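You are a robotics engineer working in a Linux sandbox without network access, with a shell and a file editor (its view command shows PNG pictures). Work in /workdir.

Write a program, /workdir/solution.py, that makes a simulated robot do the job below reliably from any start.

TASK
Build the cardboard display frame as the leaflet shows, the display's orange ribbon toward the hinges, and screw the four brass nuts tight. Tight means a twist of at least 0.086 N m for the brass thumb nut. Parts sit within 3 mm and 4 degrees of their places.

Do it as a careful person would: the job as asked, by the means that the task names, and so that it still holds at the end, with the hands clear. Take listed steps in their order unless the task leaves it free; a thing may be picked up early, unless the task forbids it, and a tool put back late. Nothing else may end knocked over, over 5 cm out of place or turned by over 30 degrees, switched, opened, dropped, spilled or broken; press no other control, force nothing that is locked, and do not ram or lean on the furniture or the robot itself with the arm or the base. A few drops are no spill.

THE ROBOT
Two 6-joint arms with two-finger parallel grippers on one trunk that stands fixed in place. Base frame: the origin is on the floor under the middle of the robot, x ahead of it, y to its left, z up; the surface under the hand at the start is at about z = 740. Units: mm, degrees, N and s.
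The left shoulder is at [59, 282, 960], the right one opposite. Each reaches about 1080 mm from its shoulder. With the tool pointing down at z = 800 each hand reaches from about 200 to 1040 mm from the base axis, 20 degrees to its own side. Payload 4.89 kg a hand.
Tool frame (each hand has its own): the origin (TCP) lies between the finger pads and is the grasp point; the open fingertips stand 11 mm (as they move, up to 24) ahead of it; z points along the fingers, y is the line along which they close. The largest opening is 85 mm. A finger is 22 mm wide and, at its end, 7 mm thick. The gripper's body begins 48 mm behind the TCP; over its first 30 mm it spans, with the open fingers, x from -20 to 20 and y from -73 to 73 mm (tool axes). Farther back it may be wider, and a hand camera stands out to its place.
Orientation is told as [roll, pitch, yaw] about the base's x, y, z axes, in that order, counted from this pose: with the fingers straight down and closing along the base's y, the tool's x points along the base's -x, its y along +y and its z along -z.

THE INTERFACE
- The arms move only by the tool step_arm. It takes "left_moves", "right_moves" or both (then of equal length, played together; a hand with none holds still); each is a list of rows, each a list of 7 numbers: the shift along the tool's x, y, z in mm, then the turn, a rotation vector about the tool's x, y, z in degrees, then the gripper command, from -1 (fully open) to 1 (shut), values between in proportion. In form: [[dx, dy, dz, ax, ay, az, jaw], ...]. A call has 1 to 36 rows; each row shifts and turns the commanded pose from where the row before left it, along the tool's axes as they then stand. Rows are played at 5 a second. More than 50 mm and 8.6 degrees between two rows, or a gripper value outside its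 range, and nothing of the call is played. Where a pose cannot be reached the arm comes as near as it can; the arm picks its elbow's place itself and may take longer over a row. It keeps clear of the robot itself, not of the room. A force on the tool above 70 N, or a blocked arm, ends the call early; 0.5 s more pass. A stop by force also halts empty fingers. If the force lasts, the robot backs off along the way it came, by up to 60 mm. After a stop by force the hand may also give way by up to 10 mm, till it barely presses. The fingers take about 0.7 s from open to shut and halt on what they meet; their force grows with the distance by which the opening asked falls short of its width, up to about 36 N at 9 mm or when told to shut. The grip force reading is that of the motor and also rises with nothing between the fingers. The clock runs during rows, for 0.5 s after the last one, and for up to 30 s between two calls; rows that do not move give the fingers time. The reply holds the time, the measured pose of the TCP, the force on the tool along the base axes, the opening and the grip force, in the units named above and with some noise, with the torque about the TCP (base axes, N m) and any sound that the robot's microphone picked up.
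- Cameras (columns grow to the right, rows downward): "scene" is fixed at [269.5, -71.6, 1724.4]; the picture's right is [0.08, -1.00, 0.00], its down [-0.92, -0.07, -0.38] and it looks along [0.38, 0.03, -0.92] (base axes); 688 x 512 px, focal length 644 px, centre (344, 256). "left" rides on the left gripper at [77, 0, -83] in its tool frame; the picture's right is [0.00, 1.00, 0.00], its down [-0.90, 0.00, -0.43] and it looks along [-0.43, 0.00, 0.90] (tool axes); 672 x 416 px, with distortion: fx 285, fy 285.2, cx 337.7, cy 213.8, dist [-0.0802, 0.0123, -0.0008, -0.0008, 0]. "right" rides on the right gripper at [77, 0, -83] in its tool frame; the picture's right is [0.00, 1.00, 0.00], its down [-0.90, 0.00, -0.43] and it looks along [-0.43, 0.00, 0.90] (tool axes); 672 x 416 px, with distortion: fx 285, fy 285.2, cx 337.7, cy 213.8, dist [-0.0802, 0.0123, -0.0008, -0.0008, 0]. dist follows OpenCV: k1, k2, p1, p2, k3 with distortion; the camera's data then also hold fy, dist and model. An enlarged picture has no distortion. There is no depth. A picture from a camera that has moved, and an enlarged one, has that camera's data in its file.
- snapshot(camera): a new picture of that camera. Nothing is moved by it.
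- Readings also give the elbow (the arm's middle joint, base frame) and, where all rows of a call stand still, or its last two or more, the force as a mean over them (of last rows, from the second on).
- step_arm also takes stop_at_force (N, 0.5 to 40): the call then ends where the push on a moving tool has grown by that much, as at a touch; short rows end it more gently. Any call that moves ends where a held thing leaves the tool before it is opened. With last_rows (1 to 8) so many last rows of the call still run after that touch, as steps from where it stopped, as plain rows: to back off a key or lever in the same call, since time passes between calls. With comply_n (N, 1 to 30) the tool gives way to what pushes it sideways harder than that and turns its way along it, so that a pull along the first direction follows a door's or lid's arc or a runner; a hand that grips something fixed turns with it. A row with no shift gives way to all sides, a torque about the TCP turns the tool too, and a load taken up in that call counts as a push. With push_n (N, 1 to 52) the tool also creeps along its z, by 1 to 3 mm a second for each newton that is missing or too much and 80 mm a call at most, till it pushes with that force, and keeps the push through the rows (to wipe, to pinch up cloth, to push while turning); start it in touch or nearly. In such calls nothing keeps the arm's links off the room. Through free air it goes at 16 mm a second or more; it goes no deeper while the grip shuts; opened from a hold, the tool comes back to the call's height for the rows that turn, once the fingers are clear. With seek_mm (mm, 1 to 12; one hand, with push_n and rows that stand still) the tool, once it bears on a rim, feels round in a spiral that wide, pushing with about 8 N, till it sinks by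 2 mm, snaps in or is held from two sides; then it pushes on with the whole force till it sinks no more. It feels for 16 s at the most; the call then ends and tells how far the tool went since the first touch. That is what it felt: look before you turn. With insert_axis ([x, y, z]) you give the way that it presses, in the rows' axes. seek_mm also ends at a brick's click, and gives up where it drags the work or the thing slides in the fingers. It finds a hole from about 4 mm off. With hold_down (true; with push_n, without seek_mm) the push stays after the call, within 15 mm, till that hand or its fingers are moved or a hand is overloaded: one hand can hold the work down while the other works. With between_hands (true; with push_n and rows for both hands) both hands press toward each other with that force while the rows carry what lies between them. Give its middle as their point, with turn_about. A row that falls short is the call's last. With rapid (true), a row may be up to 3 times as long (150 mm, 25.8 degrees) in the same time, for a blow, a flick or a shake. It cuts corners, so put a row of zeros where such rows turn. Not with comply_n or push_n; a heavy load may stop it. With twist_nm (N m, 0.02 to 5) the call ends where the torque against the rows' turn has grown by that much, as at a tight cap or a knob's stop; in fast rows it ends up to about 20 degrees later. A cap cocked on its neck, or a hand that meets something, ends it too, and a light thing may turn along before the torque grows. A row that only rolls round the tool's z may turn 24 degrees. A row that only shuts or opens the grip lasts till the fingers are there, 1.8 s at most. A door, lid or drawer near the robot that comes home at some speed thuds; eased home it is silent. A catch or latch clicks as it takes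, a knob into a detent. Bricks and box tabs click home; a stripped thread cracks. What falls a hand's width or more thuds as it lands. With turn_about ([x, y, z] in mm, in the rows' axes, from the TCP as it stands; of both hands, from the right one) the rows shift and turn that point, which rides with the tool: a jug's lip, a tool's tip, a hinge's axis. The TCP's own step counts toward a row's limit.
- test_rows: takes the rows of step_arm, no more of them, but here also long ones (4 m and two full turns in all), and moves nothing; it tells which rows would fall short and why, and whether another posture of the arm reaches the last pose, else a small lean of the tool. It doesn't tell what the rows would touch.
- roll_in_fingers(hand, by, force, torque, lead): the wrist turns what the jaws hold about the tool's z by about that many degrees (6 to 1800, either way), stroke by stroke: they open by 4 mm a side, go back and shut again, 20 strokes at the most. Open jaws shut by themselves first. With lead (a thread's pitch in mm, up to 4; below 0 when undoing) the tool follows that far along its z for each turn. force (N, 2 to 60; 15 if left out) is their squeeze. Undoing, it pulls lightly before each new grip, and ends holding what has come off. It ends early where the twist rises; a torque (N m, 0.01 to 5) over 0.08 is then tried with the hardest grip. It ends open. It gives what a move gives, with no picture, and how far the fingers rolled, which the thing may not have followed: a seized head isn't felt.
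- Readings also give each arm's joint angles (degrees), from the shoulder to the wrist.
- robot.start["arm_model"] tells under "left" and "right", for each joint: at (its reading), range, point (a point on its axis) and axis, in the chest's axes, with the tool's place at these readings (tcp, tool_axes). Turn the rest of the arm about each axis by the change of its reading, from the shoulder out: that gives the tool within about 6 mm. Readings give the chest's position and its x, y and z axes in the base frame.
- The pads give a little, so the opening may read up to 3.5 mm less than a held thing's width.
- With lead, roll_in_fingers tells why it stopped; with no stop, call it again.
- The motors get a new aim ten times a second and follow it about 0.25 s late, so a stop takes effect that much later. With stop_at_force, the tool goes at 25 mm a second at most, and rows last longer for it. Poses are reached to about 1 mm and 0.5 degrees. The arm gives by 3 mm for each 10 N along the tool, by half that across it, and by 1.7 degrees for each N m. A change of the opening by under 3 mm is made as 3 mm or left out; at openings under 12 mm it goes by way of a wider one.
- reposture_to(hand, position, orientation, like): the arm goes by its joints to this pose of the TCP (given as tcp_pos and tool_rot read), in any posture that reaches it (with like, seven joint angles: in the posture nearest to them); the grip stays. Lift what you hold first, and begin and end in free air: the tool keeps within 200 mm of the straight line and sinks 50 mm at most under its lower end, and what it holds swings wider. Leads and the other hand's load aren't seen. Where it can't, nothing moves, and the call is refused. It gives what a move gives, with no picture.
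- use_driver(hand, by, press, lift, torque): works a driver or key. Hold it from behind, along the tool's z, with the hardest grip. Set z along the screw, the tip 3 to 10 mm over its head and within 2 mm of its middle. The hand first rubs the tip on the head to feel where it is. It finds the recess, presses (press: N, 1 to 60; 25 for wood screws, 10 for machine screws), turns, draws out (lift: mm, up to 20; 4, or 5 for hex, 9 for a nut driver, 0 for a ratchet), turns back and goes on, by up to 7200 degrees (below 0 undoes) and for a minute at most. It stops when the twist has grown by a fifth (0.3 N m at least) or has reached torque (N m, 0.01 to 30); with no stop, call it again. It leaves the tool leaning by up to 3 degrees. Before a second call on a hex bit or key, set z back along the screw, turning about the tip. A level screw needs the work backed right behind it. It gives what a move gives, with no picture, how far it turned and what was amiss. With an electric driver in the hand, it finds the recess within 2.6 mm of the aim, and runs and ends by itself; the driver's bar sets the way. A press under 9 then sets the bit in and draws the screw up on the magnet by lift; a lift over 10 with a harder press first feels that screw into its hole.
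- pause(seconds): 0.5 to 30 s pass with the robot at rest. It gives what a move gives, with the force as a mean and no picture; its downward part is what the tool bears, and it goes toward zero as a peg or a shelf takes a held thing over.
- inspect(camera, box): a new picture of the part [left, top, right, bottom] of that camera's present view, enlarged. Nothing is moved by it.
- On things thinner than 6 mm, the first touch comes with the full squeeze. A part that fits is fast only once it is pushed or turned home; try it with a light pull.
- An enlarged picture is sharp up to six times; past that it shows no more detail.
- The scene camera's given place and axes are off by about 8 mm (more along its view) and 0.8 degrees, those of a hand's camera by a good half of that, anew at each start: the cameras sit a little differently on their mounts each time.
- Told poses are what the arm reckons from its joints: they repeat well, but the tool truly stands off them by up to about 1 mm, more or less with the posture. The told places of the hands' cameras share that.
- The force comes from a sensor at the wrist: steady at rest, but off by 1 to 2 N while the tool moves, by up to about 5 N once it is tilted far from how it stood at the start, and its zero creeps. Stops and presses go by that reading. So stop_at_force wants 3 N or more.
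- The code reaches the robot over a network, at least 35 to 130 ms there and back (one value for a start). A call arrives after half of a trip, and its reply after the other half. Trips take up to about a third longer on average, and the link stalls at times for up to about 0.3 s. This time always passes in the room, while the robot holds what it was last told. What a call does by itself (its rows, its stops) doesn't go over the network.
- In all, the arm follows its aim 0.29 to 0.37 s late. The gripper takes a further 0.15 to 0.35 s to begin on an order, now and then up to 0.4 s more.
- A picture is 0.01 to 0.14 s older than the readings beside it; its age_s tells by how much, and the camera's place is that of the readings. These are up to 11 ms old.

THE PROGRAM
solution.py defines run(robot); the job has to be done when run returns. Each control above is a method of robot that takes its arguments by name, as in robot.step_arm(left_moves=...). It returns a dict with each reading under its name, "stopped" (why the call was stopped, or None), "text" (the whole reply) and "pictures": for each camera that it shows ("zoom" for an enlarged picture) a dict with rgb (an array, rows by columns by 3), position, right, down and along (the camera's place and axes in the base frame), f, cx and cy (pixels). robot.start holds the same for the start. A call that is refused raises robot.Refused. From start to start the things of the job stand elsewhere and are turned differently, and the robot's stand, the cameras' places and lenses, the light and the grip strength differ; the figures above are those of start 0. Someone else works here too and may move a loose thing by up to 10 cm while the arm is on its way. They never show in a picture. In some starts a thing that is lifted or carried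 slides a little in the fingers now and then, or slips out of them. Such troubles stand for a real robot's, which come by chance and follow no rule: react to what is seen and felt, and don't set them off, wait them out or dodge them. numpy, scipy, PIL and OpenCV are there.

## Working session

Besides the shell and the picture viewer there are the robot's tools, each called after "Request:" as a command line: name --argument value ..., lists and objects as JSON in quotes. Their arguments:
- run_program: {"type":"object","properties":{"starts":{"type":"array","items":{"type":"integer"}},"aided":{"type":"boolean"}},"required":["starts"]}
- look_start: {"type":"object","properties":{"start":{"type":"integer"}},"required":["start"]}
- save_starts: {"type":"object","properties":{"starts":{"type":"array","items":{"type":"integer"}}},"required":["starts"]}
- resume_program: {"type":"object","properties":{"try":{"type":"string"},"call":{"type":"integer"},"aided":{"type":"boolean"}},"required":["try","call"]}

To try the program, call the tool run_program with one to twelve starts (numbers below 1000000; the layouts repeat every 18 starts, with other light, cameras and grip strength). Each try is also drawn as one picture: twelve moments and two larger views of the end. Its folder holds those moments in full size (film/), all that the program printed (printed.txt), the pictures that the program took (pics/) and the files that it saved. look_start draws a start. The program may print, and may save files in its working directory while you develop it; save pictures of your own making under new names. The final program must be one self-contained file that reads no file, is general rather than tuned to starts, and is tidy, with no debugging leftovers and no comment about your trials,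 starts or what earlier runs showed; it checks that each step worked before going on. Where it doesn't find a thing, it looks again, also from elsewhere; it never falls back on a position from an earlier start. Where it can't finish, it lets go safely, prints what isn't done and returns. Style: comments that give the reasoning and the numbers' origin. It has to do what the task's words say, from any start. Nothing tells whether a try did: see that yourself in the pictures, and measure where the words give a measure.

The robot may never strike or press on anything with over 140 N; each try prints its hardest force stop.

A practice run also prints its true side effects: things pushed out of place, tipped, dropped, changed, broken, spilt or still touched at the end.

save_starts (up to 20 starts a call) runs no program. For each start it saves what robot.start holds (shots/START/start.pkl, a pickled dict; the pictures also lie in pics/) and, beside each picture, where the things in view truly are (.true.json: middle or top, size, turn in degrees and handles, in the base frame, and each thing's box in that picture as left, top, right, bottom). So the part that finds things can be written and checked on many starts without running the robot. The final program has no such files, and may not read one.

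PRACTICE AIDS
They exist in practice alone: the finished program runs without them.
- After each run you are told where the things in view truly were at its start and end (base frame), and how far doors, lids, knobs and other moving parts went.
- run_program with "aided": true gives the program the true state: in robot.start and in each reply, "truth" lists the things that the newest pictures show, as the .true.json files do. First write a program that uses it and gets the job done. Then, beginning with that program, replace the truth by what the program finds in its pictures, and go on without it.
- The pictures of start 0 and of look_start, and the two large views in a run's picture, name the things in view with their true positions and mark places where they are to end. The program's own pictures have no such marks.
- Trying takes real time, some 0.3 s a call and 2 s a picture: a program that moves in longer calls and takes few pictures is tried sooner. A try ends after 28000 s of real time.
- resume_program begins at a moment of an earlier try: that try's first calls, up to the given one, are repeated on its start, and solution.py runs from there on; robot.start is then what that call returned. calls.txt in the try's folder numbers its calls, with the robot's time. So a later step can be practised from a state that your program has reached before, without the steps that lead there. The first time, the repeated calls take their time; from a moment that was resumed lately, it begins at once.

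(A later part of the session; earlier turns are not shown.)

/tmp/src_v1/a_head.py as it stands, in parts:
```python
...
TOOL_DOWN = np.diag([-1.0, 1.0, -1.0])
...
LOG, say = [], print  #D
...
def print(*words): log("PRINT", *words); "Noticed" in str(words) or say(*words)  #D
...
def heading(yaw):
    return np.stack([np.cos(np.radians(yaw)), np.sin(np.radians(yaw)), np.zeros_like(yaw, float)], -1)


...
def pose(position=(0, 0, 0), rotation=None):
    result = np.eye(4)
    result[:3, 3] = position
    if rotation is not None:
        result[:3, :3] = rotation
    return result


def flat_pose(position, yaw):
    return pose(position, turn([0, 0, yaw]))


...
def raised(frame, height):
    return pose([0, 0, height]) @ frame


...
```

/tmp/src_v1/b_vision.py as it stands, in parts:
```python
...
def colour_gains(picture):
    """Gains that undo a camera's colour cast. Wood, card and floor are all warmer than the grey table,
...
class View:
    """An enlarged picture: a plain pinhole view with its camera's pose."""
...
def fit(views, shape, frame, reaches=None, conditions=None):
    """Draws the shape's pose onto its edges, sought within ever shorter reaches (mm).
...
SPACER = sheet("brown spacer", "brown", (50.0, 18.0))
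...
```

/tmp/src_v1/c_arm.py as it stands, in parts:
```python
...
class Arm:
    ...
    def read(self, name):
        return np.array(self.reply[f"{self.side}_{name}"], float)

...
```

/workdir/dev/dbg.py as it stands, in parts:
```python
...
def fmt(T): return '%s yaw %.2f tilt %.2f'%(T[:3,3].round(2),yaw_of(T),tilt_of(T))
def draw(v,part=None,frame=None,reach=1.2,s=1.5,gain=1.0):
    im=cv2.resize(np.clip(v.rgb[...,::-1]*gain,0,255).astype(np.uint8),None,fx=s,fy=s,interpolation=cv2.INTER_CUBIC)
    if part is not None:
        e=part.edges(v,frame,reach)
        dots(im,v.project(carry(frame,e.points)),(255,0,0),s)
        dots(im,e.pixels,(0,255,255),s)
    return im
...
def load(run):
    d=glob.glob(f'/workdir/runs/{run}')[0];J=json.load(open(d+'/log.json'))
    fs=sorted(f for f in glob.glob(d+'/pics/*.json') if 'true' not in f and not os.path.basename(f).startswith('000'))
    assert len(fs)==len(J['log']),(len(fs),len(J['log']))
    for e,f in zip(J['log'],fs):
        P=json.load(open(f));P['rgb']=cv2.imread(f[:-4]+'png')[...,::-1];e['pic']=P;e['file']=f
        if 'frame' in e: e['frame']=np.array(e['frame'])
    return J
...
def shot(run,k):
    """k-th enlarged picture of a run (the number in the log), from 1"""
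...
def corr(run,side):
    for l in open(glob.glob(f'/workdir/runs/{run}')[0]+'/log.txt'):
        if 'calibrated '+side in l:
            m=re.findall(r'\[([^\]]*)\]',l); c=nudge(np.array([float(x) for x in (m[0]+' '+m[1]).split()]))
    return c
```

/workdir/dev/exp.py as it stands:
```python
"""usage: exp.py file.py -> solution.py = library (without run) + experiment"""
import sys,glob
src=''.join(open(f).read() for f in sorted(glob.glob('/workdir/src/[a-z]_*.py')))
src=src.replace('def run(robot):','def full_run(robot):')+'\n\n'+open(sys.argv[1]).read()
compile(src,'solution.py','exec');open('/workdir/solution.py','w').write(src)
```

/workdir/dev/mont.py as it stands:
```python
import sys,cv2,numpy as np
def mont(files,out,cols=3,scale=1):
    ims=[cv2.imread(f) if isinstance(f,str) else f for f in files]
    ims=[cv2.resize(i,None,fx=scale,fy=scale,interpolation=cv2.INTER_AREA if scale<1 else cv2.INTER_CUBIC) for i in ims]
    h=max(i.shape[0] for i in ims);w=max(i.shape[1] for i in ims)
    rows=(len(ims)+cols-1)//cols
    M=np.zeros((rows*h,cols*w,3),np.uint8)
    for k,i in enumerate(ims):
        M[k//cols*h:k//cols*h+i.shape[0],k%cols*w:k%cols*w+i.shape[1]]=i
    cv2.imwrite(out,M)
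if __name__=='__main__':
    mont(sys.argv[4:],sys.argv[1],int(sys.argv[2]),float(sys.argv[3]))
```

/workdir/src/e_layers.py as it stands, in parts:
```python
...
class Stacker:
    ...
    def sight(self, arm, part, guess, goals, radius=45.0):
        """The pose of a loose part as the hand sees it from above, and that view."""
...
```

Request:
run_program --starts '[600,601,602,603,604,606,607,609,610]'

```text
start 600: the program ran to its end; ended at 945 s after 687 calls; force stops 0; side effects: none; picture: runs/055_start600/film.png
truly, at the start (base frame, mm): oak back plate middle [701.0, -11.0, 756.0], turned -52.0 degrees; brown spacer sheet middle [495.0, 46.0, 754.0], turned -42.0 degrees; brown spacer sheet middle [852.0, -108.0, 754.0], turned -45.0 degrees; white frame sheet middle [775.0, -187.0, 754.0], turned -46.0 degrees; white frame sheet middle [570.0, 126.0, 754.0], turned -42.0 degrees; green bezel sheet middle [646.0, 206.0, 754.0], turned -43.0 degrees; display panel middle [803.0, 79.0, 747.0], turned 147.0 degrees; brass thumb nut middle [646.0, -202.0, 746.0], turned -19.0 degrees; brass thumb nut middle [537.0, -65.0, 746.0], turned 35.0 degrees; brass thumb nut middle [565.0, -87.0, 746.0], turned -83.0 degrees; brass thumb nut middle [521.0, -111.0, 746.0], turned 3.0 degrees; sheet rest middle [570.0, 126.0, 746.0], turned -43.0 degrees; frame leaflet middle [900.0, 221.0, 873.0], turned -48.0 degrees; peg strip middle [622.0, -78.0, 747.0], turned -45.0 degrees; sheet rest middle [814.0, -148.0, 746.0], turned -44.0 degrees
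truly, at the end (base frame, mm): oak back plate middle [701.0, -12.0, 756.0], turned -52.0 degrees; brown spacer sheet middle [695.0, -17.0, 752.0], turned -52.0 degrees; brown spacer sheet middle [695.0, -16.0, 749.0], turned -52.0 degrees; white frame sheet middle [695.0, -17.0, 756.0], turned -52.0 degrees; white frame sheet middle [695.0, -17.0, 759.0], turned -52.0 degrees; green bezel sheet middle [694.0, -16.0, 763.0], turned -52.0 degrees; display panel middle [695.0, -16.0, 754.0], turned -52.0 degrees; brass thumb nut middle [646.0, -202.0, 746.0], turned -19.0 degrees; brass thumb nut middle [537.0, -65.0, 746.0], turned 35.0 degrees; brass thumb nut middle [565.0, -87.0, 746.0], turned -83.0 degrees; brass thumb nut middle [521.0, -111.0, 746.0], turned 3.0 degrees; door middle [511.0, 864.0, 999.0], turned to 0.0 degrees (shut 0.0, open 100.0)
truly, parts that move: door turns from 0 (shut) to 100 (open) degrees: 0 at the start, 0 to 0 on the way, 0 at the end; mailer left inner wall turns from 90 (shut) to 0 (open) degrees: 0 at the start, 0 to 0 on the way, 0 at the end; mailer left wall top turns from 90 (shut) to 0 (open) degrees: 0 at the start, 0 to 0 on the way, 0 at the end
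The brown spacer lies partly on the plate.
The brown spacer lies partly on the plate.
The display lies amiss on the stack.
The white frame lies partly on the plate.
The white frame lies partly on the plate.
The green bezel lies amiss on the stack.
level 6

start 601: the program ran to its end; ended at 1080 s after 776 calls; force stops 0; side effects: none; picture: runs/055_start601/film.png
truly, at the start (base frame, mm): oak back plate middle [730.0, 33.0, 756.0], turned -37.0 degrees; brown spacer sheet middle [516.0, 92.0, 754.0], turned -44.0 degrees; brown spacer sheet middle [930.0, -32.0, 754.0], turned -48.0 degrees; white frame sheet middle [849.0, -107.0, 754.0], turned -49.0 degrees; white frame sheet middle [595.0, 169.0, 754.0], turned -44.0 degrees; green bezel sheet middle [673.0, 246.0, 754.0], turned -45.0 degrees; display panel middle [811.0, 139.0, 747.0], turned -37.0 degrees; brass thumb nut middle [654.0, -118.0, 746.0], turned -140.0 degrees; brass thumb nut middle [711.0, -154.0, 746.0], turned -45.0 degrees; brass thumb nut middle [547.0, -44.0, 746.0], turned -76.0 degrees; brass thumb nut middle [581.0, -72.0, 746.0], turned 152.0 degrees; sheet rest middle [595.0, 169.0, 746.0], turned -45.0 degrees; mailer left front ear middle [939.0, -390.0, 741.0], turned to -0.0 degrees (shut 90.0, open 0.0); mailer left inner wall middle [945.0, -273.0, 741.0], turned to 0.0 degrees (shut 90.0, open 0.0); mailer left wall top middle [969.0, -297.0, 741.0], turned to 0.0 degrees (shut 90.0, open 0.0); peg strip middle [658.0, -42.0, 747.0], turned -45.0 degrees
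truly, at the end (base frame, mm): oak back plate middle [730.0, 33.0, 756.0], turned -37.0 degrees; brown spacer sheet middle [726.0, 26.0, 752.0], turned -38.0 degrees; brown spacer sheet middle [726.0, 27.0, 749.0], turned -38.0 degrees; white frame sheet middle [725.0, 27.0, 759.0], turned -37.0 degrees; white frame sheet middle [725.0, 27.0, 756.0], turned -37.0 degrees; green bezel sheet middle [725.0, 27.0, 763.0], turned -37.0 degrees; display panel middle [725.0, 27.0, 754.0], turned -38.0 degrees; brass thumb nut middle [654.0, -118.0, 746.0], turned -140.0 degrees; brass thumb nut middle [711.0, -154.0, 746.0], turned -45.0 degrees; brass thumb nut middle [547.0, -44.0, 746.0], turned -76.0 degrees; brass thumb nut middle [581.0, -72.0, 746.0], turned 152.0 degrees; sheet rest middle [595.0, 169.0, 746.0], turned -45.0 degrees
truly, parts that move: mailer left front ear turns from 90 (shut) to 0 (open) degrees: -0 at the start, -0 to -0 on the way, -0 at the end; mailer left inner wall turns from 90 (shut) to 0 (open) degrees: 0 at the start, 0 to 0 on the way, 0 at the end; mailer left wall top turns from 90 (shut) to 0 (open) degrees: 0 at the start, 0 to 0 on the way, 0 at the end; mailer left outer wall turns from 90 (shut) to 0 (open) degrees: -0 at the start, -0 to -0 on the way, -0 at the end
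The brown spacer lies partly on the plate.
The brown spacer lies partly on the plate.
The white frame lies amiss on the stack.
The white frame lies partly on the plate.
The green bezel lies partly on the plate.
level 6

start 602: the program ran to its end; ended at 890 s after 638 calls; force stops 0; side effects: none; picture: runs/055_start602/film.png
truly, at the start (base frame, mm): oak back plate middle [660.0, -40.0, 756.0], turned -45.0 degrees; brown spacer sheet middle [447.0, 16.0, 754.0], turned -49.0 degrees; brown spacer sheet middle [853.0, -95.0, 754.0], turned -46.0 degrees; white frame sheet middle [776.0, -173.0, 754.0], turned -47.0 degrees; white frame sheet middle [532.0, 86.0, 754.0], turned -49.0 degrees; green bezel sheet middle [617.0, 156.0, 754.0], turned -50.0 degrees; display panel middle [735.0, 24.0, 747.0], turned -39.0 degrees; brass thumb nut middle [674.0, -177.0, 746.0], turned 77.0 degrees; brass thumb nut middle [600.0, -216.0, 746.0], turned 9.0 degrees; brass thumb nut middle [590.0, -85.0, 746.0], turned 120.0 degrees; brass thumb nut middle [487.0, -112.0, 746.0], turned -148.0 degrees; sheet rest middle [532.0, 86.0, 746.0], turned -50.0 degrees; frame leaflet middle [915.0, 122.0, 873.0], turned -49.0 degrees; mailer left front ear middle [869.0, -461.0, 741.0], turned to -0.0 degrees (shut 90.0, open 0.0); mailer left inner wall middle [874.0, -344.0, 741.0], turned to 0.0 degrees (shut 90.0, open 0.0); peg strip middle [587.0, -113.0, 747.0], turned -45.0 degrees
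truly, at the end (base frame, mm): oak back plate middle [659.0, -41.0, 756.0], turned -45.0 degrees; brown spacer sheet middle [653.0, -46.0, 752.0], turned -45.0 degrees; brown spacer sheet middle [654.0, -47.0, 749.0], turned -45.0 degrees; white frame sheet middle [653.0, -47.0, 756.0], turned -45.0 degrees; white frame sheet middle [653.0, -46.0, 759.0], turned -45.0 degrees; green bezel sheet middle [654.0, -47.0, 763.0], turned -45.0 degrees; display panel middle [653.0, -47.0, 754.0], turned -45.0 degrees; brass thumb nut middle [674.0, -177.0, 746.0], turned 77.0 degrees; brass thumb nut middle [600.0, -216.0, 746.0], turned 9.0 degrees; brass thumb nut middle [590.0, -85.0, 746.0], turned 120.0 degrees; brass thumb nut middle [487.0, -112.0, 746.0], turned -148.0 degrees; door middle [475.0, 829.0, 999.0], turned to 0.0 degrees (shut 0.0, open 100.0)
truly, parts that move: mailer left front ear turns from 90 (shut) to 0 (open) degrees: -0 at the start, -0 to -0 on the way, -0 at the end; mailer left inner wall turns from 90 (shut) to 0 (open) degrees: 0 at the start, 0 to 0 on the way, 0 at the end; mailer left wall top turns from 90 (shut) to 0 (open) degrees: 0 at the start, 0 to 0 on the way, 0 at the end; door turns from 0 (shut) to 100 (open) degrees: 0 at the start, 0 to 0 on the way, 0 at the end; mailer left outer wall turns from 90 (shut) to 0 (open) degrees: -0 at the start, -0 to -0 on the way, -0 at the end
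The brown spacer lies partly on the plate.
The brown spacer lies partly on the plate.
The white frame lies partly on the plate.
The green bezel lies amiss on the stack.
level 6

start 603: the program ran to its end; ended at 922 s after 679 calls; force stops 0; side effects: none; picture: runs/055_start603/film.png
truly, at the start (base frame, mm): oak back plate middle [693.0, 137.0, 756.0], turned -36.0 degrees; brown spacer sheet middle [457.0, 163.0, 754.0], turned -44.0 degrees; brown spacer sheet middle [854.0, 38.0, 754.0], turned -44.0 degrees; white frame sheet middle [780.0, -43.0, 754.0], turned -45.0 degrees; white frame sheet middle [535.0, 241.0, 754.0], turned -44.0 degrees; green bezel sheet middle [692.0, 305.0, 753.0], turned -42.0 degrees; display panel middle [773.0, 224.0, 747.0], turned -39.0 degrees; brass thumb nut middle [663.0, -36.0, 746.0], turned 137.0 degrees; brass thumb nut middle [695.0, -81.0, 746.0], turned 115.0 degrees; brass thumb nut middle [613.0, -28.0, 746.0], turned -48.0 degrees; brass thumb nut middle [545.0, 30.0, 746.0], turned 164.0 degrees; sheet rest middle [535.0, 241.0, 746.0], turned -45.0 degrees; peg strip middle [622.0, 64.0, 747.0], turned -45.0 degrees; frame leaflet middle [963.0, 307.0, 873.0], turned -54.0 degrees; sheet rest middle [817.0, -3.0, 746.0], turned -43.0 degrees; mailer left inner wall middle [909.0, -167.0, 741.0], turned to 0.0 degrees (shut 90.0, open 0.0)
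truly, at the end (base frame, mm): oak back plate middle [693.0, 138.0, 756.0], turned -37.0 degrees; brown spacer sheet middle [688.0, 132.0, 749.0], turned -37.0 degrees; brown spacer sheet middle [688.0, 131.0, 752.0], turned -37.0 degrees; white frame sheet middle [688.0, 131.0, 756.0], turned -37.0 degrees; white frame sheet middle [688.0, 131.0, 759.0], turned -36.0 degrees; green bezel sheet middle [688.0, 131.0, 763.0], turned -37.0 degrees; display panel middle [688.0, 131.0, 754.0], turned -37.0 degrees; brass thumb nut middle [663.0, -36.0, 746.0], turned 137.0 degrees; brass thumb nut middle [695.0, -81.0, 746.0], turned 115.0 degrees; brass thumb nut middle [613.0, -28.0, 746.0], turned -48.0 degrees; brass thumb nut middle [545.0, 30.0, 746.0], turned 164.0 degrees; sheet rest middle [536.0, 241.0, 746.0], turned -45.0 degrees
truly, parts that move: mailer left inner wall turns from 90 (shut) to 0 (open) degrees: 0 at the start, 0 to 0 on the way, 0 at the end; mailer left wall top turns from 90 (shut) to 0 (open) degrees: 0 at the start, 0 to 0 on the way, 0 at the end
The brown spacer lies partly on the plate.
The brown spacer lies partly on the plate.
The display lies amiss on the stack.
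The white frame lies partly on the plate.
The white frame lies partly on the plate.
The green bezel lies partly on the plate.
level 6

start 604: the program ran to its end; ended at 1000 s after 720 calls; force stops 0; side effects: none; picture: runs/055_start604/film.png
truly, at the start (base frame, mm): oak back plate middle [730.0, 30.0, 756.0], turned -45.0 degrees; brown spacer sheet middle [539.0, 88.0, 754.0], turned -44.0 degrees; brown spacer sheet middle [890.0, -83.0, 754.0], turned -52.0 degrees; white frame sheet middle [804.0, -152.0, 754.0], turned -53.0 degrees; white frame sheet middle [617.0, 166.0, 754.0], turned -44.0 degrees; green bezel sheet middle [746.0, 186.0, 754.0], turned 145.0 degrees; display panel middle [806.0, 106.0, 747.0], turned -42.0 degrees; brass thumb nut middle [910.0, 45.0, 746.0], turned -15.0 degrees; brass thumb nut middle [564.0, -30.0, 746.0], turned -43.0 degrees; brass thumb nut middle [617.0, -108.0, 746.0], turned 40.0 degrees; brass thumb nut middle [601.0, -64.0, 746.0], turned 83.0 degrees; sheet rest middle [617.0, 166.0, 746.0], turned -45.0 degrees; frame leaflet middle [1008.0, 216.0, 873.0], turned -43.0 degrees; mailer left front ear middle [939.0, -390.0, 741.0], turned to -0.0 degrees (shut 90.0, open 0.0); mailer left inner wall middle [945.0, -273.0, 741.0], turned to 0.0 degrees (shut 90.0, open 0.0); sheet rest middle [847.0, -118.0, 746.0], turned -51.0 degrees
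truly, at the end (base frame, mm): oak back plate middle [731.0, 31.0, 756.0], turned -45.0 degrees; brown spacer sheet middle [725.0, 25.0, 749.0], turned -45.0 degrees; brown spacer sheet middle [726.0, 25.0, 752.0], turned -45.0 degrees; white frame sheet middle [725.0, 25.0, 759.0], turned -45.0 degrees; white frame sheet middle [725.0, 25.0, 756.0], turned -45.0 degrees; green bezel sheet middle [725.0, 25.0, 763.0], turned 135.0 degrees; display panel middle [726.0, 25.0, 754.0], turned -45.0 degrees; brass thumb nut middle [910.0, 45.0, 746.0], turned -15.0 degrees; brass thumb nut middle [564.0, -30.0, 746.0], turned -43.0 degrees; brass thumb nut middle [617.0, -108.0, 746.0], turned 40.0 degrees; brass thumb nut middle [601.0, -64.0, 746.0], turned 83.0 degrees; sheet rest middle [615.0, 163.0, 746.0], turned -45.0 degrees
truly, parts that move: mailer left front ear turns from 90 (shut) to 0 (open) degrees: -0 at the start, -0 to -0 on the way, -0 at the end; mailer left inner wall turns from 90 (shut) to 0 (open) degrees: 0 at the start, 0 to 0 on the way, 0 at the end; mailer left wall top turns from 90 (shut) to 0 (open) degrees: 0 at the start, 0 to 0 on the way, 0 at the end
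The brown spacer lies partly on the plate.
The brown spacer lies partly on the plate.
The display lies amiss on the stack.
The white frame lies partly on the plate.
The white frame lies amiss on the stack.
The green bezel lies partly on the plate.
The green bezel lies amiss on the stack.
level 6

start 606: the program ran to its end; ended at 1070 s after 740 calls; force stops 0; side effects: none; picture: runs/055_start606/film.png
truly, at the start (base frame, mm): oak back plate middle [656.0, 16.0, 756.0], turned -43.0 degrees; brown spacer sheet middle [474.0, 84.0, 754.0], turned -43.0 degrees; brown spacer sheet middle [873.0, 0.0, 754.0], turned -41.0 degrees; white frame sheet middle [803.0, -85.0, 754.0], turned -42.0 degrees; white frame sheet middle [551.0, 162.0, 754.0], turned -44.0 degrees; green bezel sheet middle [668.0, 215.0, 753.0], turned -36.0 degrees; display panel middle [735.0, 140.0, 747.0], turned -41.0 degrees; brass thumb nut middle [683.0, -210.0, 746.0], turned -168.0 degrees; brass thumb nut middle [764.0, -193.0, 746.0], turned 86.0 degrees; brass thumb nut middle [522.0, -117.0, 746.0], turned -45.0 degrees; brass thumb nut middle [661.0, -138.0, 746.0], turned 111.0 degrees; sheet rest middle [551.0, 162.0, 746.0], turned -45.0 degrees; mailer left inner wall middle [874.0, -273.0, 741.0], turned to 0.0 degrees (shut 90.0, open 0.0); mailer left wall top middle [898.0, -297.0, 741.0], turned to 0.0 degrees (shut 90.0, open 0.0); peg strip middle [587.0, -42.0, 747.0], turned -45.0 degrees; mailer left front ear middle [869.0, -390.0, 741.0], turned to -0.0 degrees (shut 90.0, open 0.0)
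truly, at the end (base frame, mm): oak back plate middle [656.0, 16.0, 756.0], turned -43.0 degrees; brown spacer sheet middle [650.0, 10.0, 749.0], turned -43.0 degrees; brown spacer sheet middle [651.0, 10.0, 752.0], turned -43.0 degrees; white frame sheet middle [650.0, 10.0, 759.0], turned -43.0 degrees; white frame sheet middle [650.0, 10.0, 756.0], turned -43.0 degrees; green bezel sheet middle [650.0, 11.0, 763.0], turned -43.0 degrees; display panel middle [651.0, 10.0, 754.0], turned -43.0 degrees; brass thumb nut middle [683.0, -210.0, 746.0], turned -168.0 degrees; brass thumb nut middle [764.0, -193.0, 746.0], turned 86.0 degrees; brass thumb nut middle [522.0, -117.0, 746.0], turned -45.0 degrees; brass thumb nut middle [661.0, -138.0, 746.0], turned 111.0 degrees; sheet rest middle [552.0, 162.0, 746.0], turned -45.0 degrees
truly, parts that move: mailer left inner wall turns from 90 (shut) to 0 (open) degrees: 0 at the start, 0 to 0 on the way, 0 at the end; mailer left wall top turns from 90 (shut) to 0 (open) degrees: 0 at the start, 0 to 0 on the way, 0 at the end; mailer left front ear turns from 90 (shut) to 0 (open) degrees: -0 at the start, -0 to -0 on the way, -0 at the end; mailer left outer wall turns from 90 (shut) to 0 (open) degrees: -0 at the start, -0 to -0 on the way, -0 at the end
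The brown spacer lies partly on the plate.
The brown spacer lies partly on the plate.
The white frame lies partly on the plate.
The white frame lies partly on the plate.
The green bezel lies partly on the plate.
level 6

start 607: the program ran to its end; ended at 866 s after 671 calls; force stops 0; side effects: none; picture: runs/055_start607/film.png
truly, at the start (base frame, mm): oak back plate middle [640.0, 12.0, 756.0], turned -38.0 degrees; brown spacer sheet middle [415.0, 56.0, 754.0], turned -47.0 degrees; brown spacer sheet middle [805.0, -87.0, 754.0], turned -40.0 degrees; white frame sheet middle [735.0, -172.0, 754.0], turned -41.0 degrees; white frame sheet middle [497.0, 129.0, 754.0], turned -47.0 degrees; green bezel sheet middle [579.0, 202.0, 754.0], turned -48.0 degrees; display panel middle [709.0, 105.0, 747.0], turned -51.0 degrees; brass thumb nut middle [616.0, -264.0, 746.0], turned -35.0 degrees; brass thumb nut middle [861.0, 5.0, 746.0], turned 4.0 degrees; brass thumb nut middle [425.0, -69.0, 746.0], turned 144.0 degrees; brass thumb nut middle [491.0, -140.0, 746.0], turned 29.0 degrees; sheet rest middle [770.0, -130.0, 746.0], turned -39.0 degrees; frame leaflet middle [909.0, 171.0, 873.0], turned -41.0 degrees; peg strip middle [552.0, -78.0, 747.0], turned -45.0 degrees; mailer left inner wall middle [839.0, -308.0, 741.0], turned to 0.0 degrees (shut 90.0, open 0.0); mailer left wall top middle [863.0, -332.0, 741.0], turned to 0.0 degrees (shut 90.0, open 0.0)
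truly, at the end (base frame, mm): oak back plate middle [640.0, 12.0, 756.0], turned -38.0 degrees; brown spacer sheet middle [635.0, 6.0, 749.0], turned -38.0 degrees; brown spacer sheet middle [635.0, 6.0, 752.0], turned -38.0 degrees; white frame sheet middle [635.0, 6.0, 759.0], turned -38.0 degrees; white frame sheet middle [635.0, 6.0, 756.0], turned -38.0 degrees; green bezel sheet middle [635.0, 6.0, 763.0], turned -38.0 degrees; display panel middle [635.0, 6.0, 754.0], turned -38.0 degrees; brass thumb nut middle [616.0, -264.0, 746.0], turned -35.0 degrees; brass thumb nut middle [861.0, 5.0, 746.0], turned 4.0 degrees; brass thumb nut middle [425.0, -69.0, 746.0], turned 144.0 degrees; brass thumb nut middle [491.0, -140.0, 746.0], turned 29.0 degrees; door middle [440.0, 864.0, 999.0], turned to 0.0 degrees (shut 0.0, open 100.0); sheet rest middle [497.0, 129.0, 746.0], turned -48.0 degrees
truly, parts that move: mailer left inner wall turns from 90 (shut) to 0 (open) degrees: 0 at the start, 0 to 0 on the way, 0 at the end; mailer left wall top turns from 90 (shut) to 0 (open) degrees: 0 at the start, 0 to 0 on the way, 0 at the end; door turns from 0 (shut) to 100 (open) degrees: 0 at the start, 0 to 0 on the way, 0 at the end
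The brown spacer lies partly on the plate.
The brown spacer lies partly on the plate.
The display lies amiss on the stack.
The white frame lies partly on the plate.
The white frame lies partly on the plate.
The green bezel lies partly on the plate.
level 6

start 609: the program ran to its end; ended at 1010 s after 691 calls; force stops 0; side effects: none; picture: runs/055_start609/film.png
truly, at the start (base frame, mm): oak back plate middle [745.0, 35.0, 756.0], turned -47.0 degrees; brown spacer sheet middle [519.0, 87.0, 754.0], turned -49.0 degrees; brown spacer sheet middle [890.0, -85.0, 754.0], turned -42.0 degrees; white frame sheet middle [817.0, -168.0, 754.0], turned -43.0 degrees; white frame sheet middle [605.0, 156.0, 754.0], turned -50.0 degrees; green bezel sheet middle [802.0, 180.0, 753.0], turned 135.0 degrees; display panel middle [880.0, 85.0, 747.0], turned 138.0 degrees; brass thumb nut middle [756.0, -205.0, 746.0], turned -118.0 degrees; brass thumb nut middle [568.0, -83.0, 746.0], turned 72.0 degrees; brass thumb nut middle [637.0, -110.0, 746.0], turned -112.0 degrees; brass thumb nut middle [652.0, -88.0, 746.0], turned -174.0 degrees; sheet rest middle [605.0, 156.0, 746.0], turned -51.0 degrees; frame leaflet middle [959.0, 267.0, 873.0], turned -46.0 degrees; peg strip middle [659.0, -37.0, 747.0], turned -43.0 degrees
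truly, at the end (base frame, mm): oak back plate middle [745.0, 35.0, 756.0], turned -47.0 degrees; brown spacer sheet middle [740.0, 30.0, 752.0], turned -46.0 degrees; brown spacer sheet middle [739.0, 30.0, 749.0], turned -46.0 degrees; white frame sheet middle [740.0, 29.0, 759.0], turned -46.0 degrees; white frame sheet middle [740.0, 29.0, 756.0], turned -46.0 degrees; green bezel sheet middle [739.0, 30.0, 763.0], turned 134.0 degrees; display panel middle [739.0, 30.0, 754.0], turned -46.0 degrees; brass thumb nut middle [756.0, -205.0, 746.0], turned -118.0 degrees; brass thumb nut middle [568.0, -83.0, 746.0], turned 72.0 degrees; brass thumb nut middle [637.0, -110.0, 746.0], turned -112.0 degrees; brass thumb nut middle [652.0, -88.0, 746.0], turned -174.0 degrees; sheet rest middle [605.0, 156.0, 746.0], turned -51.0 degrees
truly, parts that move: mailer left inner wall turns from 90 (shut) to 0 (open) degrees: 0 at the start, 0 to 0 on the way, 0 at the end; mailer left wall top turns from 90 (shut) to 0 (open) degrees: 0 at the start, 0 to 0 on the way, 0 at the end
The brown spacer lies partly on the plate.
The brown spacer lies partly on the plate.
The white frame lies partly on the plate.
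The white frame lies partly on the plate.
The green bezel lies partly on the plate.
level 6

start 610: the program ran to its end; ended at 1414 s after 1095 calls; force stops 0; side effects: none; picture: runs/055_start610/film.png
truly, at the start (base frame, mm): oak back plate middle [629.0, 11.0, 756.0], turned -46.0 degrees; brown spacer sheet middle [429.0, 59.0, 754.0], turned -45.0 degrees; brown spacer sheet middle [755.0, -136.0, 754.0], turned -51.0 degrees; white frame sheet middle [670.0, -206.0, 754.0], turned -52.0 degrees; white frame sheet middle [509.0, 135.0, 754.0], turned -45.0 degrees; green bezel sheet middle [588.0, 211.0, 754.0], turned -46.0 degrees; display panel middle [764.0, 66.0, 747.0], turned -38.0 degrees; brass thumb nut middle [413.0, -28.0, 746.0], turned -114.0 degrees; brass thumb nut middle [489.0, -89.0, 746.0], turned -112.0 degrees; brass thumb nut middle [835.0, -58.0, 746.0], turned 152.0 degrees; brass thumb nut middle [519.0, 1.0, 746.0], turned -152.0 degrees; frame leaflet middle [804.0, 238.0, 873.0], turned -45.0 degrees; sheet rest middle [712.0, -171.0, 746.0], turned -50.0 degrees; peg strip middle [552.0, -78.0, 747.0], turned -45.0 degrees; sheet rest middle [509.0, 135.0, 746.0], turned -46.0 degrees; mailer left inner wall middle [839.0, -308.0, 741.0], turned to 0.0 degrees (shut 90.0, open 0.0)
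truly, at the end (base frame, mm): oak back plate middle [629.0, 11.0, 756.0], turned -46.0 degrees; brown spacer sheet middle [624.0, 5.0, 752.0], turned -46.0 degrees; brown spacer sheet middle [624.0, 5.0, 749.0], turned -46.0 degrees; white frame sheet middle [624.0, 6.0, 756.0], turned -46.0 degrees; white frame sheet middle [624.0, 5.0, 759.0], turned -46.0 degrees; green bezel sheet middle [624.0, 6.0, 763.0], turned -46.0 degrees; display panel middle [623.0, 5.0, 754.0], turned -46.0 degrees; brass thumb nut middle [413.0, -28.0, 746.0], turned -114.0 degrees; brass thumb nut middle [489.0, -89.0, 746.0], turned -112.0 degrees; brass thumb nut middle [835.0, -58.0, 746.0], turned 152.0 degrees; brass thumb nut middle [521.0, 3.0, 746.0], turned -152.0 degrees; door middle [440.0, 864.0, 999.0], turned to 0.0 degrees (shut 0.0, open 100.0); sheet rest middle [509.0, 135.0, 746.0], turned -46.0 degrees
truly, parts that move: mailer left inner wall turns from 90 (shut) to 0 (open) degrees: 0 at the start, 0 to 0 on the way, 0 at the end; door turns from 0 (shut) to 100 (open) degrees: 0 at the start, 0 to 0 on the way, 0 at the end; mailer left wall top turns from 90 (shut) to 0 (open) degrees: 0 at the start, 0 to 0 on the way, 0 at the end
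The brown spacer lies partly on the plate.
The brown spacer lies partly on the plate.
The brown spacer lies partly on the plate.
The brown spacer lies partly on the plate.
The brown spacer lies partly on the plate.
The brown spacer is not to be seen; it may lie under another part.
The brown spacer is not to be seen; it may lie under another part.
The white frame lies partly on the plate.
The green bezel lies partly on the plate.
level 6
```

```bash
cd /workdir; cat runs/055_*/log.txt | grep "PRINT" | grep -v "DROP\|test drop" | sed 's/^[0-9/]* //; s/\[[^]]*\]//; s/row [0-9]*//; s/[0-9.]* mm//' | cut -c1-120 | sort | uniq -c | sort -rn; echo; grep "PRINT\|sighted display\|over .*grasp.*14.5" runs/055_start601/log.txt | grep -v "test drop" | sed -n '5,22p' | cut -c1-120; echo;  grep "PRINT\|sighted\|over [lr]" runs/055_start610/log.txt | grep -v "test drop" | head -48 | cut -c1-135
```

```text
     21 PRINT The brown spacer lies partly on the plate.
     14 PRINT The white frame lies partly on the plate.
      9 PRINT level 6
      7 PRINT The green bezel lies partly on the plate.
      5 PRINT Noticed: the display is no longer where it was seen.
      4 PRINT The display lies amiss on the stack.
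      3 PRINT The green bezel lies amiss on the stack.
      2 PRINT The white frame lies amiss on the stack.
      2 PRINT The brown spacer is not to be seen; it may lie under another part.
      1 PRINT Noticed: the right hand did not get to  (stopped in  (right hand): the held thing left the tool; the commanded pos
      1 PRINT Noticed: the fingers found no free place on the display.
      1 PRINT Noticed: the fingers closed to , not on the green bezel.
      1 PRINT Noticed: the brown spacer lies out of reach.
      1 PRINT Noticed: the brown spacer is not in the hand as it was.
      1 PRINT Noticed: stopped in  (right hand): the held thing left the tool; the commanded pose is now the measured one.

394/107 sighted display [811.17 139.52 750.94] yaw -36.87 tilt 0.90
397/108    over left [810.89 139.92 752.7 ] yaw -36.83 tilt 0.20 grasp [ 0.   0.  14.5] yaw 180.00 tilt 180.00
408/109 PRINT DROP display [-1. 75. 63.] yaw 1
457/125 sighted display [770.68  86.49 752.21] yaw -38.35 tilt 0.48
460/126    over right [770.43  86.59 753.22] yaw -38.31 tilt 0.06 grasp [ 0.   0.  14.5] yaw 180.00 tilt 180.00
468/127    over right [770.38  86.66 753.18] yaw -38.35 tilt 0.09 grasp [-22.   -0.   14.5] yaw 180.00 tilt 180.00
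481/128    over right [770.03  87.02 753.27] yaw -38.37 tilt 0.13 grasp [22.  -0.  14.5] yaw -0.00 tilt 180.00
489/129 sighted display [770.05  86.81 752.42] yaw -38.33 tilt 0.25
502/129 PRINT Noticed: the fingers found no free place on the display.
551/145 sighted display [777.08  94.75 751.3 ] yaw -38.36 tilt 1.06
554/146 PRINT Noticed: the display is no longer where it was seen.
604/162 sighted display [854.45 104.61 751.07] yaw -39.76 tilt 0.99
606/163    over left [854.18 105.04 752.64] yaw -39.73 tilt 0.49 grasp [ 0.   0.  14.5] yaw 180.00 tilt 180.00
660/179 PRINT DROP white frame [-3.  1. 65.] yaw -0
699/186 PRINT The white frame lies amiss on the stack.
814/220 PRINT DROP white frame [47. -9. 67.] yaw -3
830/221 PRINT The white frame lies partly on the plate.
964/263 PRINT DROP green bezel [-38.  29.  67.] yaw -1

118/41 sighted brown spacer [ 754.23 -136.25  755.31] yaw 128.71 tilt 0.13
121/42    over right [ 754.29 -136.1   755.12] yaw 128.74 tilt 0.29 grasp [-0.    0.    5.73] yaw -0.00 tilt 180.00
132/43 PRINT DROP brown spacer [109.  -4.  65.] yaw -3
148/44 sighted brown spacer [696.52 -75.37 765.38] yaw 131.37 tilt 14.73
148/44 PRINT The brown spacer lies partly on the plate.
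151/45 sighted brown spacer [696.6  -75.32 765.26] yaw 131.38 tilt 14.49
154/46    over right [696.93 -75.3  765.17] yaw 131.37 tilt 14.19 grasp [0.   0.   5.73] yaw 180.00 tilt 180.00
161/46 PRINT Noticed: stopped in row 4 (right hand): the held thing left the tool; the commanded pose is now the measured one.
175/47 sighted brown spacer [696.01 -76.94 763.96] yaw 131.62 tilt 13.69
175/47 PRINT The brown spacer lies partly on the plate.
185/48 sighted brown spacer [696.4  -76.96 764.68] yaw 131.58 tilt 13.87
188/49    over left [696.22 -76.7  765.07] yaw 131.49 tilt 14.04 grasp [-0.    0.    5.73] yaw -0.00 tilt 180.00
271/79 sighted brown spacer [ 755.34 -134.55  755.28] yaw 128.83 tilt 0.20
274/80    over right [ 755.64 -134.95  755.51] yaw 128.80 tilt 0.14 grasp [-0.    0.    5.73] yaw -0.00 tilt 180.00
342/115 sighted brown spacer [429.24  59.2  755.11] yaw 135.24 tilt 0.14
344/116    over left [429.46  59.23 755.34] yaw 135.21 tilt 0.06 grasp [-0.    0.    5.73] yaw -0.00 tilt 180.00
356/117 PRINT DROP brown spacer [-40. -22.  65.] yaw 1
373/118 sighted brown spacer [580.09  17.59 756.36] yaw 134.80 tilt 2.88
373/118 PRINT The brown spacer lies partly on the plate.
383/119 sighted brown spacer [579.72  17.85 756.95] yaw 134.85 tilt 2.12
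386/120    over right [579.61  17.9  756.66] yaw 134.90 tilt 2.19 grasp [-0.    0.    7.26] yaw -0.00 tilt 180.00
399/122 PRINT Noticed: the brown spacer is not in the hand as it was.
422/123 sighted brown spacer [580.32  17.61 757.05] yaw 134.66 tilt 2.05
422/123 PRINT The brown spacer lies partly on the plate.
425/124 sighted brown spacer [580.6   17.5  757.08] yaw 134.64 tilt 2.04
428/125    over right [580.68  17.76 756.63] yaw 134.53 tilt 2.40 grasp [0.   0.   7.13] yaw 180.00 tilt 180.00
439/126 PRINT Noticed: the right hand did not get to [429.  59. 788.] (stopped in row 5 (right hand): the held thing left the tool; the
452/127 sighted brown spacer [544.98  26.97 757.27] yaw 135.15 tilt 3.40
452/127 PRINT The brown spacer lies partly on the plate.
462/128 sighted brown spacer [545.2   26.81 756.72] yaw 135.00 tilt 3.77
464/129    over left [545.33  26.72 757.01] yaw 135.00 tilt 3.37 grasp [0.   0.   5.73] yaw 180.00 tilt 180.00
549/161 sighted brown spacer [429.87  58.81 755.71] yaw 135.07 tilt 0.17
552/162    over left [429.76  59.23 755.5 ] yaw 135.05 tilt 0.16 grasp [-0.    0.    5.73] yaw -0.00 tilt 180.00
597/172 PRINT Noticed: the brown spacer lies out of reach.
676/210 PRINT The brown spacer is not to be seen; it may lie under another part.
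688/211 sighted green bezel [588.27 211.23 755.41] yaw 134.26 tilt 0.07
690/212    over left [588.22 211.31 755.36] yaw 134.26 tilt 0.08 grasp [0.   0.   5.73] yaw 180.00 tilt 180.00
784/252 PRINT The brown spacer is not to be seen; it may lie under another part.
794/253 sighted white frame [508.67 134.82 754.74] yaw 134.14 tilt 0.82
797/254    over left [508.85 134.9  755.34] yaw 134.17 tilt 0.23 grasp [-0.    0.    5.73] yaw -0.00 tilt 180.00
825/265 sighted display [764.57  65.64 752.5 ] yaw -38.14 tilt 0.58
827/266 PRINT Noticed: the display is no longer where it was seen.
890/294 sighted display [697.2   87.61 752.56] yaw -38.31 tilt 0.47
893/295    over right [697.29  88.02 753.59] yaw -38.32 tilt 0.13 grasp [ 0.   0.  14.5] yaw 180.00 tilt 180.00
903/296 PRINT DROP display [ -6. 107.  62.] yaw 7
975/324 sighted display [710.   103.29 752.44] yaw -35.91 tilt 0.76
978/325    over left [710.27 103.23 753.55] yaw -35.88 tilt 0.29 grasp [-0.   0.  14.5] yaw -0.00 tilt 180.00
1030/342 sighted white frame [ 669.52 -206.34  754.85] yaw 127.82 tilt 0.73
```

```bash
cd /workdir; awk -F/ '$1>=520 && $1<=815' runs/055_start610/log.txt | grep -v "follow\|survey\|overview\|stop \|held\|outline sh" | cut -c1-170 | head -40; python - <<'EOF'
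import pickle,numpy as np
rec=[]
with open('runs/055_start601/replies.pkl','rb') as f:
    try:
        while 1: rec.append(pickle.load(f))
    except EOFError: pass
for n,a,r in rec:
    if n!='inspect' and 490<r.get('t',0)<503: print(r['t'],n,{k:(len(v) if 'moves' in k else v) for k,v in a.items()},r['right_tcp_pos'],r['right_wrist_force'],r['stopped'] and r['stopped'][:40], [l for l in r['text'].split('\n') if 'push' in l])
EOF
```

```text
546/160    joint [623.97   4.57 746.68] yaw -45.66 tilt 0.02 share 0.76
546/160    tips share 0.88 1
546/160 plate left [623.81   4.78 746.68] yaw -45.67 tilt 0.01 share 0.76
549/161 sighted brown spacer [429.87  58.81 755.71] yaw 135.07 tilt 0.17
552/162    over left [429.76  59.23 755.5 ] yaw 135.05 tilt 0.16 grasp [-0.    0.    5.73] yaw -0.00 tilt 180.00
566/164    near studs [-0.11  0.26  0.  ] share 0.94
572/167    hover [[0.24, -0.12], [0.34, -0.12], [0.23, -0.33], [0.34, -0.33]]
574/167    lowered: touched False short -0.2 entered 19.0 [[1.22, 0.46], [1.32, 0.46], [1.22, 0.25], [1.32, 0.25]]
597/172 check: absent brown spacer
597/172 PRINT Noticed: the brown spacer lies out of reach.
597/172 TROUBLE in bring
624/177 check: absent brown spacer
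676/210 PRINT The brown spacer is not to be seen; it may lie under another part.
688/211 sighted green bezel [588.27 211.23 755.41] yaw 134.26 tilt 0.07
690/212    over left [588.22 211.31 755.36] yaw 134.26 tilt 0.08 grasp [0.   0.   5.73] yaw 180.00 tilt 180.00
734/219 check: absent brown spacer
784/252 PRINT The brown spacer is not to be seen; it may lie under another part.
794/253 sighted white frame [508.67 134.82 754.74] yaw 134.14 tilt 0.82
797/254    over left [508.85 134.9  755.34] yaw 134.17 tilt 0.23 grasp [-0.    0.    5.73] yaw -0.00 tilt 180.00
494.3 step_arm {'right_moves': 23} [778.5, 98.3, 818.2] [-0.1, -0.7, 0.3] None []
498.2 step_arm {'right_moves': 15, 'stop_at_force': 4.0} [778.3, 98.5, 777.7] [0.3, -0.2, 1.0] stopped in row 15 (right hand): the forc []
500.3 step_arm {'right_moves': 7, 'push_n': 4.0} [794.3, 117.7, 775.5] [-0.1, -0.7, 1.0] None []
501.6 step_arm {'right_moves': 3} [794.1, 117.9, 795.5] [-0.6, -0.4, -0.4] None []
```

```bash
cd /workdir; cat > dev/t19.py <<'EOF'
exec(open('/workdir/dev/dbg.py').read())
run='055_start610';side='left'
def V(k):
    f=f'/workdir/runs/{run}/pics/000_{side}.json'; P=json.load(open(f)); P['rgb']=cv2.imread(f[:-4]+'png')[...,::-1]
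    return View(shot(run,k),colour_gains(P),corr(run,side))
os.chdir('/tmp')
plate=flat_pose([623.81,4.78,746.68],-45.67);goal=raised(plate,7.2)
ims=[]
for k in (168,215):
    w=V(k);e=[V(k+1),V(k+2)]
    for fr in itertools.islice(SPACER.sight(w,goal,70),3):
        s,sh=fit(e,SPACER,fr,(1.5,1,.7));say(k,fmt(fr),'->',fmt(s),round(sh,2))
    s2,sh=fit(e,SPACER,goal,(1.5,1,.7));say('from goal',fmt(s2),sh)
    ims+=[draw(w,SPACER,fr,1.2,.83),draw(e[0],SPACER,s,.7,.83),draw(e[1],SPACER,s,.7,.83)]
mont(ims,'/workdir/view/t19.png',3)
EOF
python dev/t19.py; awk -F/ '$1>=797 && $1<=825' runs/055_start610/log.txt | grep "check\|plate"| cut -c1-170
```

```text
168 [623.3    5.22 750.52] yaw 134.14 tilt 3.51 -> [623.36   5.38 750.77] yaw 134.26 tilt 3.93 0.49
168 [623.3    5.22 750.52] yaw 134.14 tilt 3.52 -> [623.36   5.38 750.73] yaw 134.25 tilt 3.90 0.5
from goal [623.42   5.25 753.91] yaw -45.81 tilt 0.31 0.5961538461538461
215 [623.09   5.44 750.74] yaw 134.08 tilt 4.02 -> [623.14   5.5  750.75] yaw 134.23 tilt 3.96 0.44
215 [623.1    5.44 750.77] yaw 134.08 tilt 4.03 -> [623.13   5.49 750.71] yaw 134.24 tilt 3.92 0.44
215 [623.1    5.43 750.74] yaw 134.08 tilt 4.03 -> [623.13   5.49 750.71] yaw 134.24 tilt 3.92 0.44
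from goal [623.2    5.38 753.94] yaw -45.80 tilt 0.12 0.6858974358974359
818/261 plate left [623.33   5.31 746.69] yaw -45.65 tilt 0.01 share 0.77
818/261 check brown spacer [[0.18, 0.27, -0.02], [0.39, 0.27, -0.12], [0.18, -0.14, -0.0], [0.39, -0.14, -0.11]] True
822/264 plate left [623.24   5.32 746.59] yaw -45.66 tilt 0.01 share 0.74
```

View /workdir/view/t19.png

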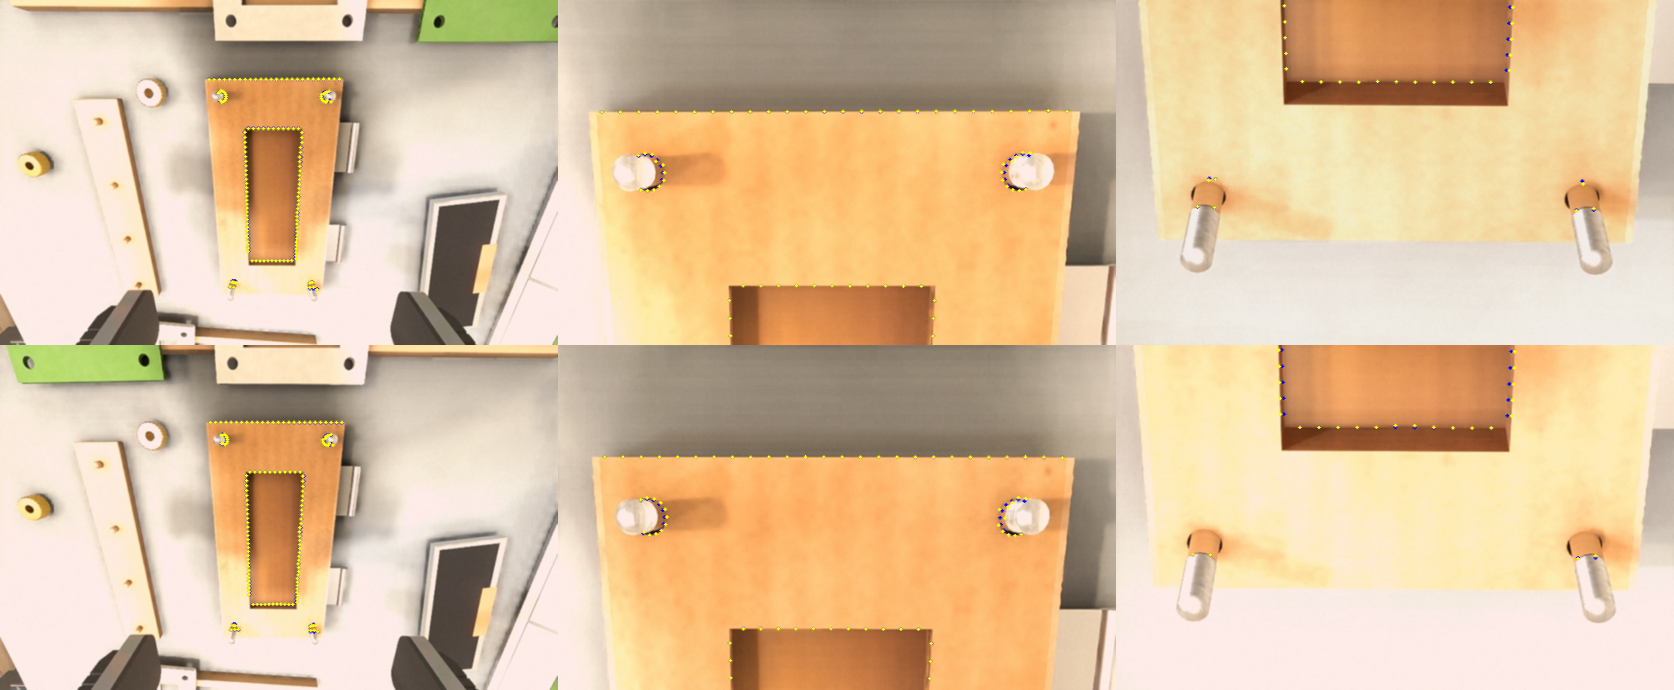

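```bash
cd /workdir; grep -n "49[0-9]\.[0-9] s" runs/055_start601/calls.txt; cat > dev/x_drag.py <<'EOF'
def run(robot):
    def tool(r): return pose(r["right_tcp_pos"], Rotation.from_euler("xyz", r["right_tool_rot"], degrees=True).as_matrix() @ TOOL_DOWN)
    r = robot.pause(seconds=0.5); T = tool(r)
    across = heading(-38.33 + 90.0); d = T[:3, :3].T @ across
    def go(rows, **k):
        r = robot.step_arm(right_moves=rows, **k); say(r["right_tcp_pos"], r["right_wrist_force"], r["stopped"]); return r
    def where():
        r = robot.snapshot(camera="right"); say("   display", [t["middle"] for t in r["truth"] if "display" in t["name"]])
    up = lambda h: [[0, 0, -h / 3, 0, 0, 0, 1]] * 3
    go(up(10) + [[*(-14 * d), 0, 0, 0, 1]]); where()
    for force, n in ((4, 12), (7, 12), (10, 6)):
        go(up(-15), stop_at_force=4)
        go([[0, 0, 0, 0, 0, 0, 1]] * 5 + [[*(15 * d / n), 0, 0, 0, 1]] * n + [[0, 0, 0, 0, 0, 0, 1]] * 2, push_n=force)
        go(up(10)); where()
EOF
python dev/exp.py dev/x_drag.py; python -c "
import json,glob
print(str(json.load(open(glob.glob('/workdir/shots/*/pics/*right.true.json')[0])))[:300])"
```

```text
345:345 494.3 s step_arm
346:346 498.2 s step_arm
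{'time_s': 0.0, 'things': [{'name': 'oak back plate', 'centre': [721.0, 32.0, 756.0], 'size': [154.0, 96.0, 32.0], 'yaw': -43.0, 'tilt': 0, 'foot_top_z': [740.0, 772.0], 'box': [431, 147, 560, 265]}, {'name': 'brown spacer sheet', 'centre': [523.0, 85.0, 754.0], 'size': [154.0, 78.0, 4.0], 'yaw': -4
```

```bash
cd /workdir; sed -i 's/\[t\["middle"\] for t in r\["truth"\] if/[t["centre"] for t in (r["truth"]["things"] if isinstance(r["truth"], dict) else r["truth"]) if/' dev/x_drag.py; python dev/exp.py dev/x_drag.py
```

```text
(no output)
```

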